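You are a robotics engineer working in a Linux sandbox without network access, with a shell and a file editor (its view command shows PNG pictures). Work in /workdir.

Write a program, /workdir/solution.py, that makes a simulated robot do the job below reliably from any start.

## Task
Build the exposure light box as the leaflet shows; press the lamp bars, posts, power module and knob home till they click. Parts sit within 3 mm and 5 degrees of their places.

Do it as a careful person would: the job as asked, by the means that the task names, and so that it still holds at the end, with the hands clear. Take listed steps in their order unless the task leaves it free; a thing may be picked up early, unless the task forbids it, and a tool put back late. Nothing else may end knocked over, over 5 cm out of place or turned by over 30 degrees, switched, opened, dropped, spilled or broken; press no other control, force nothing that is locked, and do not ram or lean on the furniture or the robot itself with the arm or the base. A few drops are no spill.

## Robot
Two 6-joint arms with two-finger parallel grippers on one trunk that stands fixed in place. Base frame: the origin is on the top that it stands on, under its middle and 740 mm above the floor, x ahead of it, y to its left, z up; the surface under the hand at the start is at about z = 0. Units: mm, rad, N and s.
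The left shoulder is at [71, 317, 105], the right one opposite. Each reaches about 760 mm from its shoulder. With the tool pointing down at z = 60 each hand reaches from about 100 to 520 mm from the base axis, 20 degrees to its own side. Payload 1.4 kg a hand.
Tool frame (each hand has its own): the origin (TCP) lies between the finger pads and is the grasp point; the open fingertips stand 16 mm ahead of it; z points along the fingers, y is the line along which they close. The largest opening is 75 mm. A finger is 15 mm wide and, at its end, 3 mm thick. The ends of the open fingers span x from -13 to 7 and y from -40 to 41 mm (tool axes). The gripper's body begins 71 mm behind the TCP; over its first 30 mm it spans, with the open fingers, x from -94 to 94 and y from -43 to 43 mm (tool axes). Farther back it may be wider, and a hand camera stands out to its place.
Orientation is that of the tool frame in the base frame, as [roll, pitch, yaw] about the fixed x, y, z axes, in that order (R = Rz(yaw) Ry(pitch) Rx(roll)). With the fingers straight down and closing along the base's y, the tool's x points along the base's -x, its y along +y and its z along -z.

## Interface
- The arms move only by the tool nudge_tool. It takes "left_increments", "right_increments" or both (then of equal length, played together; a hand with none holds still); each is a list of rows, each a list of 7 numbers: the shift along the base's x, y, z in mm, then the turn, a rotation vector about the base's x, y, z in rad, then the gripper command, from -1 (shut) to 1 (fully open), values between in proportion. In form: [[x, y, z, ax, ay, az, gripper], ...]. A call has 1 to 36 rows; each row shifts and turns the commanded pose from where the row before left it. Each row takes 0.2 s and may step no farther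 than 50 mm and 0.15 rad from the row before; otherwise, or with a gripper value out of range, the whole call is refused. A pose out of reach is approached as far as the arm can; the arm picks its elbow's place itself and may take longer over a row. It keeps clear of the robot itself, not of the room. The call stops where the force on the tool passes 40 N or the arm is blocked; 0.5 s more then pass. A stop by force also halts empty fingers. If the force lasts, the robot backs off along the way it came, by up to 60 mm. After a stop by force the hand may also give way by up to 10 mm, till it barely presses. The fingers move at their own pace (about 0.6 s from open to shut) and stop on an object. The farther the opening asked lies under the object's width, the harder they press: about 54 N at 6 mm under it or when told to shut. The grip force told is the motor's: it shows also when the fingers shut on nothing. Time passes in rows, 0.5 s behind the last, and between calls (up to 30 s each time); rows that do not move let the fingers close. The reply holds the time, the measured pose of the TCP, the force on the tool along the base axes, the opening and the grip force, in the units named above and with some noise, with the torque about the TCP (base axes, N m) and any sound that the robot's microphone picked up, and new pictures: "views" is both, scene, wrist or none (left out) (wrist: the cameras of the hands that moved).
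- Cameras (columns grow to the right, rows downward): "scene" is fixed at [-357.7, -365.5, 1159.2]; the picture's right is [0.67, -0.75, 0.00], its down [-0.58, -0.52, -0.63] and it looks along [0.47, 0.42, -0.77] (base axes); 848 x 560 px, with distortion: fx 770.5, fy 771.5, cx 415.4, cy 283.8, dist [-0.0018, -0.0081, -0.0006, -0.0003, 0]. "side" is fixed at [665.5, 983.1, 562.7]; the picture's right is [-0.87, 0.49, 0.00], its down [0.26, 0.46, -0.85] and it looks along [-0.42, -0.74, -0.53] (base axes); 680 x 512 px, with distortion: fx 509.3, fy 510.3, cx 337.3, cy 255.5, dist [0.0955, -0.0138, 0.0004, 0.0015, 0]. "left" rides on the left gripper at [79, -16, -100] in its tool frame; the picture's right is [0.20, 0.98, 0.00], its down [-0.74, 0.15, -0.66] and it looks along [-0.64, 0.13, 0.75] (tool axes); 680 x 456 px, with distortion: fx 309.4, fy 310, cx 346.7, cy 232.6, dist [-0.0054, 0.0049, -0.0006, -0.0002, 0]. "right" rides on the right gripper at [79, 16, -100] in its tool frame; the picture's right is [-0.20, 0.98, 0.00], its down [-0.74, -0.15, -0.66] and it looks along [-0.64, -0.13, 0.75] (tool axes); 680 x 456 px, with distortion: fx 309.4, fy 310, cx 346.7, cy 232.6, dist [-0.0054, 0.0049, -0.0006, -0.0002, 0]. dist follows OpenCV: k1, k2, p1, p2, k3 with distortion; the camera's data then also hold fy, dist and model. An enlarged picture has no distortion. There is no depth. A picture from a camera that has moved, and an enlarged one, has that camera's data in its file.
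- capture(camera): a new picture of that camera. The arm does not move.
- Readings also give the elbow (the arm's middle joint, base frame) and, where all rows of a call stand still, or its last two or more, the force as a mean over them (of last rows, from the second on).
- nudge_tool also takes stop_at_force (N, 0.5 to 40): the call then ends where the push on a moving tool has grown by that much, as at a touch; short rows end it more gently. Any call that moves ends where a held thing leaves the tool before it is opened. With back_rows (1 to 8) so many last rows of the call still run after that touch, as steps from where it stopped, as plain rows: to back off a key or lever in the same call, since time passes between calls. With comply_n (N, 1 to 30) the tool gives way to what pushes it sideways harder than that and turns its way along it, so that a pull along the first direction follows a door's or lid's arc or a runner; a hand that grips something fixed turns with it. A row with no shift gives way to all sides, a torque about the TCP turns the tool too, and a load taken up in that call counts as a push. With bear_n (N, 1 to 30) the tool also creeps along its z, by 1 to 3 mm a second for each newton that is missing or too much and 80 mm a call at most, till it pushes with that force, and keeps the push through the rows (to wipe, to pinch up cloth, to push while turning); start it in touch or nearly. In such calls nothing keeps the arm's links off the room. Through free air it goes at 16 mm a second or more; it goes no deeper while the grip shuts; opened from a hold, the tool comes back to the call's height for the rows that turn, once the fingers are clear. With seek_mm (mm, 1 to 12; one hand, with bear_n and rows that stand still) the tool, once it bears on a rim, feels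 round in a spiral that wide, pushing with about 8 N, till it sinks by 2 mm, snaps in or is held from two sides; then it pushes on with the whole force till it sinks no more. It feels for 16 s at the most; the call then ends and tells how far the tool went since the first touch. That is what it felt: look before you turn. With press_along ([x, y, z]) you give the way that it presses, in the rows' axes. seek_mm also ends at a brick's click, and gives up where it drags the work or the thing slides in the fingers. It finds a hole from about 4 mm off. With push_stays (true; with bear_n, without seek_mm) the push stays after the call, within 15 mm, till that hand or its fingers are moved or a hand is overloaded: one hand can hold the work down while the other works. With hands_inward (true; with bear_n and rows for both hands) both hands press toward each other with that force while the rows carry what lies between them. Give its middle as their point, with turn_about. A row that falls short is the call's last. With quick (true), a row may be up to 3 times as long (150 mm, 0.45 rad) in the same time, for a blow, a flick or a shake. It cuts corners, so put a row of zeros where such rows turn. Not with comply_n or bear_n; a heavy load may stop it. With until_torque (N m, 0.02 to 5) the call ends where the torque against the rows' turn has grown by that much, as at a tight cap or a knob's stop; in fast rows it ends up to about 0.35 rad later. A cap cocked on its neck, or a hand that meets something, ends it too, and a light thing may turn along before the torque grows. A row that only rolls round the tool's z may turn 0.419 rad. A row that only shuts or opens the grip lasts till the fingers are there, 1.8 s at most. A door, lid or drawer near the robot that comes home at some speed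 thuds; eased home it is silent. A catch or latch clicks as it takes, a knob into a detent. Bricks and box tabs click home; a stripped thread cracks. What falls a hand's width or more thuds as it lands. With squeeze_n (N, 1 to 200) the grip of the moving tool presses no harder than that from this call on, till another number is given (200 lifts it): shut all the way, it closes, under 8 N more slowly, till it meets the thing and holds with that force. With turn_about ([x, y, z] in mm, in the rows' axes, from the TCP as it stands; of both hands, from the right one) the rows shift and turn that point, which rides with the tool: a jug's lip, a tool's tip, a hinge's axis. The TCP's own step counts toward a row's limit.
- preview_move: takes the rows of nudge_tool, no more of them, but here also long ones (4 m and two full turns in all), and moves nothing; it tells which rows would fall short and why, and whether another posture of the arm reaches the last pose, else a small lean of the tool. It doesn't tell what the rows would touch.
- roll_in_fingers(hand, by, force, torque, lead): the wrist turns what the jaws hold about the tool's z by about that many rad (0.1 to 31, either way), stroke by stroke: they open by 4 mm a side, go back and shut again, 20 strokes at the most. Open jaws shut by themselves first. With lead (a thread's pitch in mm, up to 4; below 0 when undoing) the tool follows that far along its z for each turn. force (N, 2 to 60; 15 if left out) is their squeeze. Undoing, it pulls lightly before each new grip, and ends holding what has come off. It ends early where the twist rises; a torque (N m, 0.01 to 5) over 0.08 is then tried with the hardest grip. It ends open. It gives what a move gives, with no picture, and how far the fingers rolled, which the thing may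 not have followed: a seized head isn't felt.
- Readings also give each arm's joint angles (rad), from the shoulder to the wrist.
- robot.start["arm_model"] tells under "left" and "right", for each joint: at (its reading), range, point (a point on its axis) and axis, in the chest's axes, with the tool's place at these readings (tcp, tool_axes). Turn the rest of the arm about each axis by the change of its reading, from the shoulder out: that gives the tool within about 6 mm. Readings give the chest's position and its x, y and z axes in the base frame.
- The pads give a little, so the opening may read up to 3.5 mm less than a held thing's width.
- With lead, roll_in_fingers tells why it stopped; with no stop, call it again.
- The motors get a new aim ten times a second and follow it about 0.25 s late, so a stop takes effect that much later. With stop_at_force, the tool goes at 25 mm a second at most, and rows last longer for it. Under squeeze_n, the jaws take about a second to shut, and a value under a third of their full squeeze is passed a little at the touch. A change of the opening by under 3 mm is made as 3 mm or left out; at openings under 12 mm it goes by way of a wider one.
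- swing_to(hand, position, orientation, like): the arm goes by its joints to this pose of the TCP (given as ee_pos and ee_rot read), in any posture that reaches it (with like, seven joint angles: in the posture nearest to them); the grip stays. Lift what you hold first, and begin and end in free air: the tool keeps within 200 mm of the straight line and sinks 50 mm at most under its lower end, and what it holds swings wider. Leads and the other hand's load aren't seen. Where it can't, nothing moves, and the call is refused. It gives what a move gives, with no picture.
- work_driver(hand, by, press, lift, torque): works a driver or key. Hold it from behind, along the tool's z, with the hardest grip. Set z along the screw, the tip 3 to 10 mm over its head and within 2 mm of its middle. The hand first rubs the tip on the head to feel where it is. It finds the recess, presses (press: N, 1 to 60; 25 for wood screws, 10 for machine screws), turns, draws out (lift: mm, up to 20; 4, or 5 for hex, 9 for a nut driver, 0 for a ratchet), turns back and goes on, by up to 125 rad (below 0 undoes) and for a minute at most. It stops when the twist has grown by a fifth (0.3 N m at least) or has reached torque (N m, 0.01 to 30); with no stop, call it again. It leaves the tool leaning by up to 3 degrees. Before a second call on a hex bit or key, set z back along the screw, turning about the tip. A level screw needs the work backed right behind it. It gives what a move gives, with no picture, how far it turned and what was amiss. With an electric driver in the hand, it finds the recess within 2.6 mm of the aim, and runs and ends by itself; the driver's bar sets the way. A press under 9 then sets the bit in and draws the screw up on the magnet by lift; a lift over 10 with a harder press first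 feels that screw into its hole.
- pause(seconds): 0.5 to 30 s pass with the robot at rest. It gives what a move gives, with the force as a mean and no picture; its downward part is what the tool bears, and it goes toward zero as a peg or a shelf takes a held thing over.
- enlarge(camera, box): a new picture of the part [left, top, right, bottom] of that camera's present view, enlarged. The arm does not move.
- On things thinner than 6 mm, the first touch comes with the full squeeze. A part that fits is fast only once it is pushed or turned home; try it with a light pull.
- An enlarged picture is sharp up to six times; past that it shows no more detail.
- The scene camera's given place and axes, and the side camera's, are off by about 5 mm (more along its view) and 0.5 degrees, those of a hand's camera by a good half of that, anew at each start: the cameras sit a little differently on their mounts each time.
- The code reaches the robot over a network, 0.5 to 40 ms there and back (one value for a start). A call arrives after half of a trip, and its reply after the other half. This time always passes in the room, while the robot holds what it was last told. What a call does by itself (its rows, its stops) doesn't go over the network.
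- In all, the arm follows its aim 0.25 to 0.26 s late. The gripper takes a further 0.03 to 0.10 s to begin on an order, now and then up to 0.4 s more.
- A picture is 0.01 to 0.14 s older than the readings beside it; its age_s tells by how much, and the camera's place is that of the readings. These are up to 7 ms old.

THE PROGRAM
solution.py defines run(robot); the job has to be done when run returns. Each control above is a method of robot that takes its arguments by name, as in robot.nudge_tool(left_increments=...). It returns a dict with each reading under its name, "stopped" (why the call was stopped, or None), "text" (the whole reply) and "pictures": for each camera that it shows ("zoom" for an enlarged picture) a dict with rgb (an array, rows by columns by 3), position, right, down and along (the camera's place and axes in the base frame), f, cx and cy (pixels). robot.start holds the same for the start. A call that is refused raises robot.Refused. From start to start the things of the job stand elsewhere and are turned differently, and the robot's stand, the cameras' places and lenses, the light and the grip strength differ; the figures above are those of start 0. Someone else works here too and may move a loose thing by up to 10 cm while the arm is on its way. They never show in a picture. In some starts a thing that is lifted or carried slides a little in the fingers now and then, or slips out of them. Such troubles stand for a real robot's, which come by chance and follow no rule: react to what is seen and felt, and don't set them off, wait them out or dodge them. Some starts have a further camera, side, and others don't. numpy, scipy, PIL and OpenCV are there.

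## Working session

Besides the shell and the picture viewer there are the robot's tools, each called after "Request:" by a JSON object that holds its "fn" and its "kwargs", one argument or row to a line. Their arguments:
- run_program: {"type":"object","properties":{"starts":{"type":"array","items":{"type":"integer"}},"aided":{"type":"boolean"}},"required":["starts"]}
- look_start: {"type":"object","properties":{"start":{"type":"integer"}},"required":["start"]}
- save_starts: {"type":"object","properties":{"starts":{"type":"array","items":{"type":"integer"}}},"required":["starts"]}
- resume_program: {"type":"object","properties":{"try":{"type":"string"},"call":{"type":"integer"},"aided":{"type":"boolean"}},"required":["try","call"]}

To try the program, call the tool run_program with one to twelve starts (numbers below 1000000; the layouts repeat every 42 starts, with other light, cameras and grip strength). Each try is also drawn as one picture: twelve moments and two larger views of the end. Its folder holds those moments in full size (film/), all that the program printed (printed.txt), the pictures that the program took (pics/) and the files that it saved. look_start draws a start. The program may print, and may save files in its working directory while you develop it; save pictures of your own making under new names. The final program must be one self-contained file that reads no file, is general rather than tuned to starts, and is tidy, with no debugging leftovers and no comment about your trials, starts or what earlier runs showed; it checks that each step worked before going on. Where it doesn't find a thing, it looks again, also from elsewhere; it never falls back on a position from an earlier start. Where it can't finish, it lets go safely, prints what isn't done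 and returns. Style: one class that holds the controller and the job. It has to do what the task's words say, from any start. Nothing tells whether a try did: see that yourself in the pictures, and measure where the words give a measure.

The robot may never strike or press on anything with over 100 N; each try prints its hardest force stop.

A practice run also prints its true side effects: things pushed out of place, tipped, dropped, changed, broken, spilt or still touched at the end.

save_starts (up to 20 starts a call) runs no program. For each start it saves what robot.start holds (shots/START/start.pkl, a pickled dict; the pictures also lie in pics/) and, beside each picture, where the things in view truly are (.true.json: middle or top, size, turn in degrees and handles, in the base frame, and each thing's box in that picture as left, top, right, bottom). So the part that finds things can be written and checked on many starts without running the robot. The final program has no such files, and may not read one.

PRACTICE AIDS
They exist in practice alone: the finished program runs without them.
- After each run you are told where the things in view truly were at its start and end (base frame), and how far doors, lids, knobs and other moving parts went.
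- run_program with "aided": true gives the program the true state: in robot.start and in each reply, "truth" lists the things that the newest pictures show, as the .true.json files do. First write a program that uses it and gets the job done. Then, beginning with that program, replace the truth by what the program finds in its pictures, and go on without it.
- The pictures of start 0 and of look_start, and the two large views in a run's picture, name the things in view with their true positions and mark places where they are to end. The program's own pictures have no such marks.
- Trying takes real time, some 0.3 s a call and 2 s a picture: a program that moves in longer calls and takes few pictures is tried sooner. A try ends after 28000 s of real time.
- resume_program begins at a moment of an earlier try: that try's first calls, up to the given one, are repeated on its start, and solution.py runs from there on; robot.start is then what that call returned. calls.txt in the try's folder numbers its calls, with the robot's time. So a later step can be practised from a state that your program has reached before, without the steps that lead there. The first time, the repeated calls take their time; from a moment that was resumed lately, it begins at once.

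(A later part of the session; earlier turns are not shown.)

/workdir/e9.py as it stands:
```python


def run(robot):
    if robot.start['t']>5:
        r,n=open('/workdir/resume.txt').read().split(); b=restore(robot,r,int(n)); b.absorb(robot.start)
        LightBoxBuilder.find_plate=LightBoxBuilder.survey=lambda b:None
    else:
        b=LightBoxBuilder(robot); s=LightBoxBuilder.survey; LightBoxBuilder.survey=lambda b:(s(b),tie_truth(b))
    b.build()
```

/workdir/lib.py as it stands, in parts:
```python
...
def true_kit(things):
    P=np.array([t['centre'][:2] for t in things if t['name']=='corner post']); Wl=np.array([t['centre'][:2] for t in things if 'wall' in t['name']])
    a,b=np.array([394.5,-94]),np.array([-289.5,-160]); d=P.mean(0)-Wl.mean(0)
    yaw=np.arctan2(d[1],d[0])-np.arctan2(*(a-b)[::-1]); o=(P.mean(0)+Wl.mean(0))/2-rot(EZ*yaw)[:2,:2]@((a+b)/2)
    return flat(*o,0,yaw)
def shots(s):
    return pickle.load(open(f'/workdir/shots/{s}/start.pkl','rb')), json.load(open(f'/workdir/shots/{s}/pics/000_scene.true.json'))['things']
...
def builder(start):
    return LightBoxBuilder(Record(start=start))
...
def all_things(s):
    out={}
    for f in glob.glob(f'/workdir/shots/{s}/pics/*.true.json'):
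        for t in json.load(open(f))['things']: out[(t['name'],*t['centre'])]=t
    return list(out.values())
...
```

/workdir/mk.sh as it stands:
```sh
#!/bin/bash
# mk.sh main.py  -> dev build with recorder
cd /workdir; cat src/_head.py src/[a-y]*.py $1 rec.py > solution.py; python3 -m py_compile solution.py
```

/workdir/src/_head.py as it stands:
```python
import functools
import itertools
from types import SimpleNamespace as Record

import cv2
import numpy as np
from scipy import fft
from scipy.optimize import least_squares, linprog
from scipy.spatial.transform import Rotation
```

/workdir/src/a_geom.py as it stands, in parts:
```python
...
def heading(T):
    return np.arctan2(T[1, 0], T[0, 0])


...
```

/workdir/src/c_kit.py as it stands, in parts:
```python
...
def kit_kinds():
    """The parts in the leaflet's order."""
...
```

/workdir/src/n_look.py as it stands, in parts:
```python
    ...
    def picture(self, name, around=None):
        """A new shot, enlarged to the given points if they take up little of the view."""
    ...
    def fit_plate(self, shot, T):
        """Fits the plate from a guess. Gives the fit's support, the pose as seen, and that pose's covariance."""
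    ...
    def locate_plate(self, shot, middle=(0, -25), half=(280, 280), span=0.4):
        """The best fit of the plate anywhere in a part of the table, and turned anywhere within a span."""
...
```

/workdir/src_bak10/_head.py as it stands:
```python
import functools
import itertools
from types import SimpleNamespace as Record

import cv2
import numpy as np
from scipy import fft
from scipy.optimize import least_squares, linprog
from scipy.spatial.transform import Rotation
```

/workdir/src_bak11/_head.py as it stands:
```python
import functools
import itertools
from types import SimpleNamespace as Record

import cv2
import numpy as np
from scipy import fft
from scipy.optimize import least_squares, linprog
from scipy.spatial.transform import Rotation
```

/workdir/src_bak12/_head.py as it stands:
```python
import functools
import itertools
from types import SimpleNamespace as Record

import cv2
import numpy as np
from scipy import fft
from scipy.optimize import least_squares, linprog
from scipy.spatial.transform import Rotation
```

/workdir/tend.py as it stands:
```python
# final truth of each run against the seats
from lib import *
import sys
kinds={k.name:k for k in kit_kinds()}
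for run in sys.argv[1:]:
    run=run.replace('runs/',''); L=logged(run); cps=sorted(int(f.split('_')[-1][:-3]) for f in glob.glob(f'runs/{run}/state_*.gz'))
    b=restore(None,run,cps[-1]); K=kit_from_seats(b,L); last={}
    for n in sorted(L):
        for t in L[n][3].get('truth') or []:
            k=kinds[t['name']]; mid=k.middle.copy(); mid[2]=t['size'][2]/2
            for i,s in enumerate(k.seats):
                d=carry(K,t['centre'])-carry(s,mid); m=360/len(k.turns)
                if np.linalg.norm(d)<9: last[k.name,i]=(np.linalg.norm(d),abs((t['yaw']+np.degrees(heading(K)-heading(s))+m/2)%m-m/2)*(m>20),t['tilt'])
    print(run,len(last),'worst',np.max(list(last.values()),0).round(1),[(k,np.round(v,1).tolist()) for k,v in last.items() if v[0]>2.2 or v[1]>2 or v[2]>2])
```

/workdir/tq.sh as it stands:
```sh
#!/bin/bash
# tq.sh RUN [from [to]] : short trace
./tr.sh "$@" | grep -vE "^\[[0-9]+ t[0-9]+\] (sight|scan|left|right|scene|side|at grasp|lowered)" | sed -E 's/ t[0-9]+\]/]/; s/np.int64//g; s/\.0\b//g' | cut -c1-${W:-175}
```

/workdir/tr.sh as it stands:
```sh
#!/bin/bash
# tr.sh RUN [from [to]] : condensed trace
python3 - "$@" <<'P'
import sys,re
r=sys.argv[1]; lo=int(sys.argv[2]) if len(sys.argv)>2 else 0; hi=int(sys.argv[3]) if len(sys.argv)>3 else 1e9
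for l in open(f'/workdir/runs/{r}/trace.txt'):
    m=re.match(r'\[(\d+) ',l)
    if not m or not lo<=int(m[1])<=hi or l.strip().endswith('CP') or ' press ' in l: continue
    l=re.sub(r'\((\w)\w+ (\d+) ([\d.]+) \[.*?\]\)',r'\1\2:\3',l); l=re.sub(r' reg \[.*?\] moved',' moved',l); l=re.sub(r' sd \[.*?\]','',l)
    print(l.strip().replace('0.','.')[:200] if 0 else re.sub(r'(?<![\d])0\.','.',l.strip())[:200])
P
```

```bash
cd /workdir && cat > t72.py <<'E'
from lib import *
import lib,sys,time
kk=kit_kinds(); lib.kit_kinds=lambda:kk
for s in map(int,sys.argv[1:]):
    st,_=shots(s); b=builder(st); K=true_kit(all_things(s%42)); b.robot=Record(capture=lambda camera:dict(pictures=st['pictures'])); o=[]
    try: K2=true_kit(all_things(s))
    except Exception: K2=K
    for name in b.fixed:
        t=time.time(); sh=b.picture(name); f=b.locate_plate(sh,(450,0),(480,800),2*np.pi); g=b.fit_plate(sh,K)
        print(s,name,round(f.share,2),(f.pose-K)[:3,3].round(1),np.degrees(heading(f.pose)-heading(K)).round(1),'| from truth',round(g.share,2),(g.pose-K)[:3,3].round(1),'K2-K',(K2-K)[:3,3].round(1))
E
python3 t72.py 155 171 141 139 9 21 152
```

```text
155 scene 0.9 [-20.   22.   -8.4] 0.1 | from truth 0.35 [4.5 5.3 2.2] K2-K [0. 0. 0.]
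155 side 0.77 [-4.   5.1  1.4] 0.2 | from truth 0.77 [-2.8  4.   0.7] K2-K [0. 0. 0.]
171 scene 0.77 [-10.6  23.2  -4.8] 0.9 | from truth 0.44 [-7.   0.8 -5.7] K2-K [0. 0. 0.]
171 side 0.77 [-1.7 -1.9  0.5] -0.0 | from truth 0.77 [-2.4 -1.4  0.9] K2-K [0. 0. 0.]
141 scene 0.74 [ -8.7 -31.7  -7. ] -0.6 | from truth 0.32 [-7.7 11.2 -2.2] K2-K [0. 0. 0.]
141 side 0.85 [-6.3 11.4  1.4] -0.1 | from truth 0.85 [-6.3 11.4  1.3] K2-K [0. 0. 0.]
139 scene 0.97 [-8.4  2.7 -6.2] 0.2 | from truth 0.97 [-8.4  2.7 -6.3] K2-K [0. 0. 0.]
139 side 0.82 [ -5.7 -27.3   4.2] 0.0 | from truth 0.82 [  0.6 -12.9   0.3] K2-K [0. 0. 0.]
9 scene 0.93 [-15.5   0.1   4.6] -0.2 | from truth 0.93 [-15.2  -0.1   4.3] K2-K [0. 0. 0.]
9 side 0.77 [ 2.9 31.4  1.8] 1.0 | from truth 0.77 [13.3 22.  -3.8] K2-K [0. 0. 0.]
21 scene 0.95 [-22.5  -4.3  -2.9] 0.2 | from truth 0.61 [ 10.3 -12.6   0.2] K2-K [0. 0. 0.]
21 side 0.76 [ 25.9 -16.9 -11. ] 1.4 | from truth 0.75 [5.3 0.4 1.5] K2-K [0. 0. 0.]
152 scene 0.3 [314.4  48.5  12.7] 178.0 | from truth 0.25 [0.7 6.3 1.3] K2-K [0. 0. 0.]
152 side 0.74 [ 4.8 34.4  3.8] 1.2 | from truth 0.74 [17.1 21.2 -2.8] K2-K [0. 0. 0.]
```

```bash
cd /workdir && (timeout 500 python3 mock.py 2 MISHAP | tail -8); ./mk.sh e9.py
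```

```text
The light box is built.
2 ok 451 calls 795 s; cpu 66 6 detours
```

Request:
{"fn": "run_program", "kwargs": {
  "starts": [47,155,171,131,149,152],
  "aided": true
}}

```text
start 47: the program ran to its end; ended at 1410 s after 947 calls; force stops 0; side effects: none; picture: runs/035_start47/film.png
truly, at the start (base frame, mm): short wall middle [244.0, 369.0, 41.0], turned -96.0 degrees; short wall middle [278.0, 366.0, 41.0], turned -96.0 degrees; long wall middle [312.0, 363.0, 41.0], turned -96.0 degrees; long wall middle [346.0, 359.0, 41.0], turned -96.0 degrees; glass top middle [483.0, 387.0, 17.0], turned 175.0 degrees; pressure lid middle [485.0, -306.0, 28.0], turned -97.0 degrees; lamp bar middle [193.0, -168.0, 17.0], turned -96.0 degrees; lamp bar middle [213.0, -437.0, 8.0], turned -151.0 degrees; lamp bar middle [280.0, -177.0, 17.0], turned -96.0 degrees; lamp bar middle [362.0, -163.0, 17.0], turned -76.0 degrees; corner post middle [211.0, -316.0, 52.0], turned -96.0 degrees; corner post middle [265.0, -321.0, 52.0], turned -96.0 degrees; corner post middle [320.0, -327.0, 52.0], turned -96.0 degrees; corner post middle [375.0, -332.0, 52.0], turned -96.0 degrees; power module middle [238.0, 134.0, 21.0], turned -96.0 degrees; timer knob middle [239.0, -168.0, 19.0], turned 13.0 degrees
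truly, at the end (base frame, mm): short wall middle [416.0, -45.0, 63.0], turned 174.0 degrees; short wall middle [437.0, 164.0, 63.0], turned 175.0 degrees; long wall middle [506.0, 52.0, 63.0], turned 84.0 degrees; long wall middle [347.0, 67.0, 63.0], turned 84.0 degrees; glass top middle [426.0, 60.0, 101.0], turned 85.0 degrees; pressure lid middle [425.0, 60.0, 118.0], turned -95.0 degrees; lamp bar middle [373.0, 65.0, 36.0], turned -96.0 degrees; lamp bar middle [444.0, 58.0, 36.0], turned -96.0 degrees; lamp bar middle [480.0, 54.0, 36.0], turned 84.0 degrees; lamp bar middle [409.0, 61.0, 36.0], turned -96.0 degrees; corner post middle [517.0, 156.0, 62.0], turned -6.0 degrees; corner post middle [336.0, -37.0, 62.0], turned -6.0 degrees; corner post middle [357.0, 172.0, 62.0], turned -6.0 degrees; corner post middle [496.0, -53.0, 62.0], turned -96.0 degrees; power module middle [313.0, 126.0, 38.0], turned -95.0 degrees; timer knob middle [300.0, 2.0, 44.0], turned 68.0 degrees
Looking from elsewhere: no clear way for the right arm
Looking from elsewhere: no clear way for the right arm
Mishap: the lamp bar is not where it was
The light box is built.

start 155: the program ran to its end; ended at 1299 s after 968 calls; force stops 0; side effects: none; picture: runs/035_start155/film.png
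truly, at the start (base frame, mm): short wall middle [199.0, 567.0, 41.0], turned -88.0 degrees; short wall middle [233.0, 568.0, 41.0], turned -88.0 degrees; long wall middle [267.0, 569.0, 41.0], turned -88.0 degrees; long wall middle [301.0, 570.0, 41.0], turned -88.0 degrees; glass top middle [419.0, 573.0, 17.0], turned -88.0 degrees; pressure lid middle [451.0, 29.0, 28.0], turned -88.0 degrees; lamp bar middle [341.0, 63.0, 17.0], turned -91.0 degrees; lamp bar middle [260.0, 28.0, 17.0], turned -88.0 degrees; lamp bar middle [308.0, -186.0, 14.0], turned 153.0 degrees; lamp bar middle [128.0, -59.0, 8.0], turned -124.0 degrees; corner post middle [253.0, -117.0, 52.0], turned -88.0 degrees; corner post middle [308.0, -115.0, 52.0], turned -88.0 degrees; corner post middle [363.0, -114.0, 52.0], turned -88.0 degrees; corner post middle [418.0, -112.0, 52.0], turned -88.0 degrees; power module middle [223.0, 332.0, 21.0], turned -88.0 degrees; timer knob middle [55.0, 129.0, 10.0], turned -145.0 degrees
truly, at the end (base frame, mm): short wall middle [415.0, 388.0, 63.0], turned -178.0 degrees; short wall middle [421.0, 178.0, 63.0], turned -178.0 degrees; long wall middle [499.0, 286.0, 63.0], turned -88.0 degrees; long wall middle [339.0, 281.0, 63.0], turned 92.0 degrees; glass top middle [419.0, 283.0, 101.0], turned -88.0 degrees; pressure lid middle [419.0, 282.0, 118.0], turned -89.0 degrees; lamp bar middle [437.0, 284.0, 36.0], turned 92.0 degrees; lamp bar middle [473.0, 285.0, 36.0], turned 91.0 degrees; lamp bar middle [365.0, 282.0, 36.0], turned 92.0 degrees; lamp bar middle [401.0, 283.0, 36.0], turned -89.0 degrees; corner post middle [496.0, 390.0, 62.0], turned 1.0 degrees; corner post middle [502.0, 180.0, 62.0], turned 1.0 degrees; corner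 post middle [336.0, 386.0, 62.0], turned 1.0 degrees; corner post middle [342.0, 176.0, 62.0], turned 1.0 degrees; power module middle [298.0, 335.0, 38.0], turned -89.0 degrees; timer knob middle [301.0, 210.0, 44.0], turned -44.0 degrees
Looking from elsewhere: no clear way for the left arm
The light box is built.

start 171: the program ran to its end; ended at 1260 s after 962 calls; force stops 0; side effects: none; picture: runs/035_start171/film.png
truly, at the start (base frame, mm): short wall middle [184.0, 587.0, 41.0], turned -85.0 degrees; short wall middle [218.0, 590.0, 41.0], turned -85.0 degrees; long wall middle [252.0, 592.0, 41.0], turned -85.0 degrees; long wall middle [286.0, 595.0, 41.0], turned -85.0 degrees; glass top middle [403.0, 605.0, 17.0], turned -85.0 degrees; pressure lid middle [466.0, 63.0, 28.0], turned -85.0 degrees; lamp bar middle [186.0, 16.0, 14.0], turned -142.0 degrees; lamp bar middle [287.0, -52.0, 17.0], turned -169.0 degrees; lamp bar middle [319.0, 56.0, 17.0], turned -85.0 degrees; lamp bar middle [275.0, -197.0, 8.0], turned -33.0 degrees; corner post middle [276.0, -93.0, 52.0], turned -85.0 degrees; corner post middle [330.0, -88.0, 52.0], turned -85.0 degrees; corner post middle [385.0, -84.0, 52.0], turned -85.0 degrees; corner post middle [440.0, -79.0, 52.0], turned -85.0 degrees; power module middle [87.0, 453.0, 12.0], turned 19.0 degrees; timer knob middle [110.0, 111.0, 10.0], turned -24.0 degrees
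truly, at the end (base frame, mm): short wall middle [411.0, 420.0, 63.0], turned -175.0 degrees; short wall middle [429.0, 211.0, 63.0], turned -175.0 degrees; long wall middle [499.0, 323.0, 63.0], turned 95.0 degrees; long wall middle [339.0, 310.0, 63.0], turned 95.0 degrees; glass top middle [420.0, 316.0, 101.0], turned -85.0 degrees; pressure lid middle [419.0, 316.0, 118.0], turned -85.0 degrees; lamp bar middle [473.0, 320.0, 36.0], turned 95.0 degrees; lamp bar middle [401.0, 314.0, 36.0], turned -85.0 degrees; lamp bar middle [437.0, 317.0, 36.0], turned 95.0 degrees; lamp bar middle [366.0, 311.0, 36.0], turned -85.0 degrees; corner post middle [490.0, 427.0, 62.0], turned 5.0 degrees; corner post middle [331.0, 413.0, 62.0], turned 5.0 degrees; corner post middle [348.0, 204.0, 62.0], turned 5.0 degrees; power module middle [295.0, 360.0, 38.0], turned -85.0 degrees; timer knob middle [306.0, 236.0, 44.0], turned 46.0 degrees; light box parts board middle [355.0, 310.0, 14.0], turned -85.0 degrees
Looking from elsewhere: no clear way for the left arm
Looking from elsewhere: no clear way for the left arm
Looking from elsewhere: no clear way for the left arm
The light box is built.

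start 131: the program ran to its end; ended at 1396 s after 1042 calls; force stops 0; side effects: none; picture: runs/035_start131/film.png
truly, at the start (base frame, mm): short wall middle [244.0, 369.0, 41.0], turned -96.0 degrees; short wall middle [278.0, 366.0, 41.0], turned -96.0 degrees; long wall middle [312.0, 363.0, 41.0], turned -96.0 degrees; long wall middle [346.0, 359.0, 41.0], turned -96.0 degrees; glass top middle [483.0, 387.0, 17.0], turned 175.0 degrees; pressure lid middle [485.0, -306.0, 28.0], turned -97.0 degrees; lamp bar middle [193.0, -168.0, 17.0], turned -96.0 degrees; lamp bar middle [213.0, -437.0, 8.0], turned -151.0 degrees; lamp bar middle [280.0, -177.0, 17.0], turned -96.0 degrees; lamp bar middle [362.0, -163.0, 17.0], turned -76.0 degrees; corner post middle [211.0, -316.0, 52.0], turned -96.0 degrees; corner post middle [265.0, -321.0, 52.0], turned -96.0 degrees; corner post middle [320.0, -327.0, 52.0], turned -96.0 degrees; corner post middle [375.0, -332.0, 52.0], turned -96.0 degrees; power module middle [238.0, 134.0, 21.0], turned -96.0 degrees; timer knob middle [239.0, -168.0, 19.0], turned 13.0 degrees
truly, at the end (base frame, mm): short wall middle [415.0, -45.0, 63.0], turned 174.0 degrees; short wall middle [436.0, 165.0, 63.0], turned 174.0 degrees; long wall middle [506.0, 53.0, 63.0], turned 84.0 degrees; long wall middle [346.0, 68.0, 63.0], turned 84.0 degrees; glass top middle [426.0, 60.0, 101.0], turned 84.0 degrees; pressure lid middle [426.0, 61.0, 118.0], turned -95.0 degrees; lamp bar middle [444.0, 58.0, 36.0], turned -95.0 degrees; lamp bar middle [409.0, 62.0, 36.0], turned -96.0 degrees; lamp bar middle [480.0, 54.0, 36.0], turned -96.0 degrees; lamp bar middle [373.0, 65.0, 36.0], turned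 -96.0 degrees; corner post middle [517.0, 156.0, 62.0], turned -5.0 degrees; corner post middle [336.0, -37.0, 62.0], turned -6.0 degrees; corner post middle [357.0, 172.0, 62.0], turned -6.0 degrees; corner post middle [496.0, -53.0, 62.0], turned -95.0 degrees; power module middle [313.0, 126.0, 38.0], turned -96.0 degrees; timer knob middle [300.0, 2.0, 44.0], turned 46.0 degrees
Looking from elsewhere: no clear way for the left arm
Looking from elsewhere: no clear way for the left arm
Looking from elsewhere: no clear way for the left arm
Looking from elsewhere: no clear way for the left arm
Looking from elsewhere: no clear way for the left arm
Looking from elsewhere: no clear way for the left arm
Looking from elsewhere: no clear way for the left arm
Looking from elsewhere: no clear way for the left arm
Looking from elsewhere: no clear way for the right arm
Looking from elsewhere: no clear way for the right arm
Mishap: the left arm was stopped: stopped in row 6 (left hand): the held thing left the tool; the commanded pose is now the measured one
The light box is built.

start 149: the program ran to its end; ended at 1305 s after 916 calls; force stops 0; side effects: none; picture: runs/035_start149/film.png
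truly, at the start (base frame, mm): short wall middle [249.0, 429.0, 41.0], turned -95.0 degrees; short wall middle [283.0, 426.0, 41.0], turned -95.0 degrees; long wall middle [317.0, 423.0, 41.0], turned -95.0 degrees; long wall middle [351.0, 420.0, 41.0], turned -95.0 degrees; glass top middle [468.0, 409.0, 17.0], turned -95.0 degrees; pressure lid middle [437.0, -135.0, 28.0], turned -95.0 degrees; lamp bar middle [228.0, -350.0, 13.0], turned -145.0 degrees; lamp bar middle [180.0, -162.0, 17.0], turned 3.0 degrees; lamp bar middle [291.0, -117.0, 17.0], turned -95.0 degrees; lamp bar middle [335.0, -121.0, 17.0], turned -95.0 degrees; corner post middle [223.0, -257.0, 52.0], turned -95.0 degrees; corner post middle [278.0, -262.0, 52.0], turned -95.0 degrees; corner post middle [332.0, -266.0, 52.0], turned -95.0 degrees; corner post middle [387.0, -271.0, 52.0], turned -95.0 degrees; power module middle [142.0, -88.0, 12.0], turned 44.0 degrees; timer knob middle [137.0, 2.0, 10.0], turned -136.0 degrees
truly, at the end (base frame, mm): short wall middle [443.0, 226.0, 63.0], turned 175.0 degrees; short wall middle [425.0, 17.0, 63.0], turned 175.0 degrees; long wall middle [515.0, 115.0, 63.0], turned 85.0 degrees; long wall middle [355.0, 129.0, 63.0], turned 85.0 degrees; glass top middle [435.0, 121.0, 101.0], turned -95.0 degrees; pressure lid middle [435.0, 122.0, 118.0], turned -95.0 degrees; lamp bar middle [381.0, 126.0, 36.0], turned -95.0 degrees; lamp bar middle [417.0, 123.0, 36.0], turned -95.0 degrees; lamp bar middle [488.0, 116.0, 36.0], turned -95.0 degrees; lamp bar middle [452.0, 119.0, 36.0], turned -95.0 degrees; corner post middle [524.0, 219.0, 62.0], turned -5.0 degrees; corner post middle [364.0, 233.0, 62.0], turned -6.0 degrees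; corner post middle [346.0, 24.0, 62.0], turned -5.0 degrees; corner post middle [505.0, 9.0, 62.0], turned -95.0 degrees; power module middle [320.0, 186.0, 38.0], turned 85.0 degrees; timer knob middle [309.0, 62.0, 44.0], turned -103.0 degrees
Looking from elsewhere: no clear way for the left arm
Looking from elsewhere: no clear way for the left arm
The light box is built.

start 152: the program ran to its end; ended at 1420 s after 1011 calls; force stops 0; side effects: none; picture: runs/035_start152/film.png
truly, at the start (base frame, mm): short wall middle [242.0, 477.0, 41.0], turned -91.0 degrees; short wall middle [276.0, 476.0, 41.0], turned -91.0 degrees; long wall middle [310.0, 476.0, 41.0], turned -91.0 degrees; long wall middle [344.0, 475.0, 41.0], turned -91.0 degrees; glass top middle [462.0, 472.0, 17.0], turned -91.0 degrees; pressure lid middle [466.0, -73.0, 28.0], turned -91.0 degrees; lamp bar middle [231.0, -63.0, 17.0], turned -91.0 degrees; lamp bar middle [108.0, -104.0, 8.0], turned -82.0 degrees; lamp bar middle [323.0, -29.0, 17.0], turned -89.0 degrees; lamp bar middle [363.0, -66.0, 17.0], turned -91.0 degrees; corner post middle [260.0, -208.0, 52.0], turned -91.0 degrees; corner post middle [315.0, -210.0, 52.0], turned -91.0 degrees; corner post middle [370.0, -211.0, 52.0], turned -91.0 degrees; corner post middle [425.0, -212.0, 52.0], turned -91.0 degrees; power module middle [253.0, 242.0, 21.0], turned -91.0 degrees; timer knob middle [160.0, 20.0, 10.0], turned 135.0 degrees
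truly, at the end (base frame, mm): short wall middle [450.0, 287.0, 63.0], turned 179.0 degrees; short wall middle [444.0, 78.0, 63.0], turned 178.0 degrees; long wall middle [527.0, 181.0, 63.0], turned 89.0 degrees; long wall middle [367.0, 185.0, 63.0], turned 88.0 degrees; glass top middle [447.0, 183.0, 101.0], turned -92.0 degrees; pressure lid middle [446.0, 183.0, 118.0], turned -92.0 degrees; lamp bar middle [501.0, 181.0, 36.0], turned 88.0 degrees; lamp bar middle [393.0, 184.0, 36.0], turned -92.0 degrees; lamp bar middle [429.0, 183.0, 36.0], turned -92.0 degrees; corner post middle [529.0, 285.0, 62.0], turned -2.0 degrees; corner post middle [524.0, 75.0, 62.0], turned -1.0 degrees; corner post middle [370.0, 289.0, 62.0], turned -2.0 degrees; corner post middle [365.0, 79.0, 62.0], turned -1.0 degrees; power module middle [328.0, 240.0, 38.0], turned -91.0 degrees; timer knob middle [325.0, 115.0, 44.0], turned -177.0 degrees
Looking from elsewhere: no clear way for the left arm
The light box is built.
```

```bash
cd /workdir && python3 tend.py runs/035_* && cat tend.py && cat tq.sh
```

```text
035_start131 16 worst [1.5 0.7 0. ] []
035_start149 16 worst [1.4 0.9 0. ] []Traceback (most recent call last):
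  File "/workdir/tend.py", line 7, in <module>
    b=restore(None,run,cps[-1]); K=kit_from_seats(b,L); last={}
                                   ~~~~~~~~~~~~~~^^^^^
  File "/workdir/lib.py", line 113, in kit_from_seats
    k=next(k for k in b.kinds if k.name==t['name']); c=carry(b.K,t['centre'])
StopIteration
```

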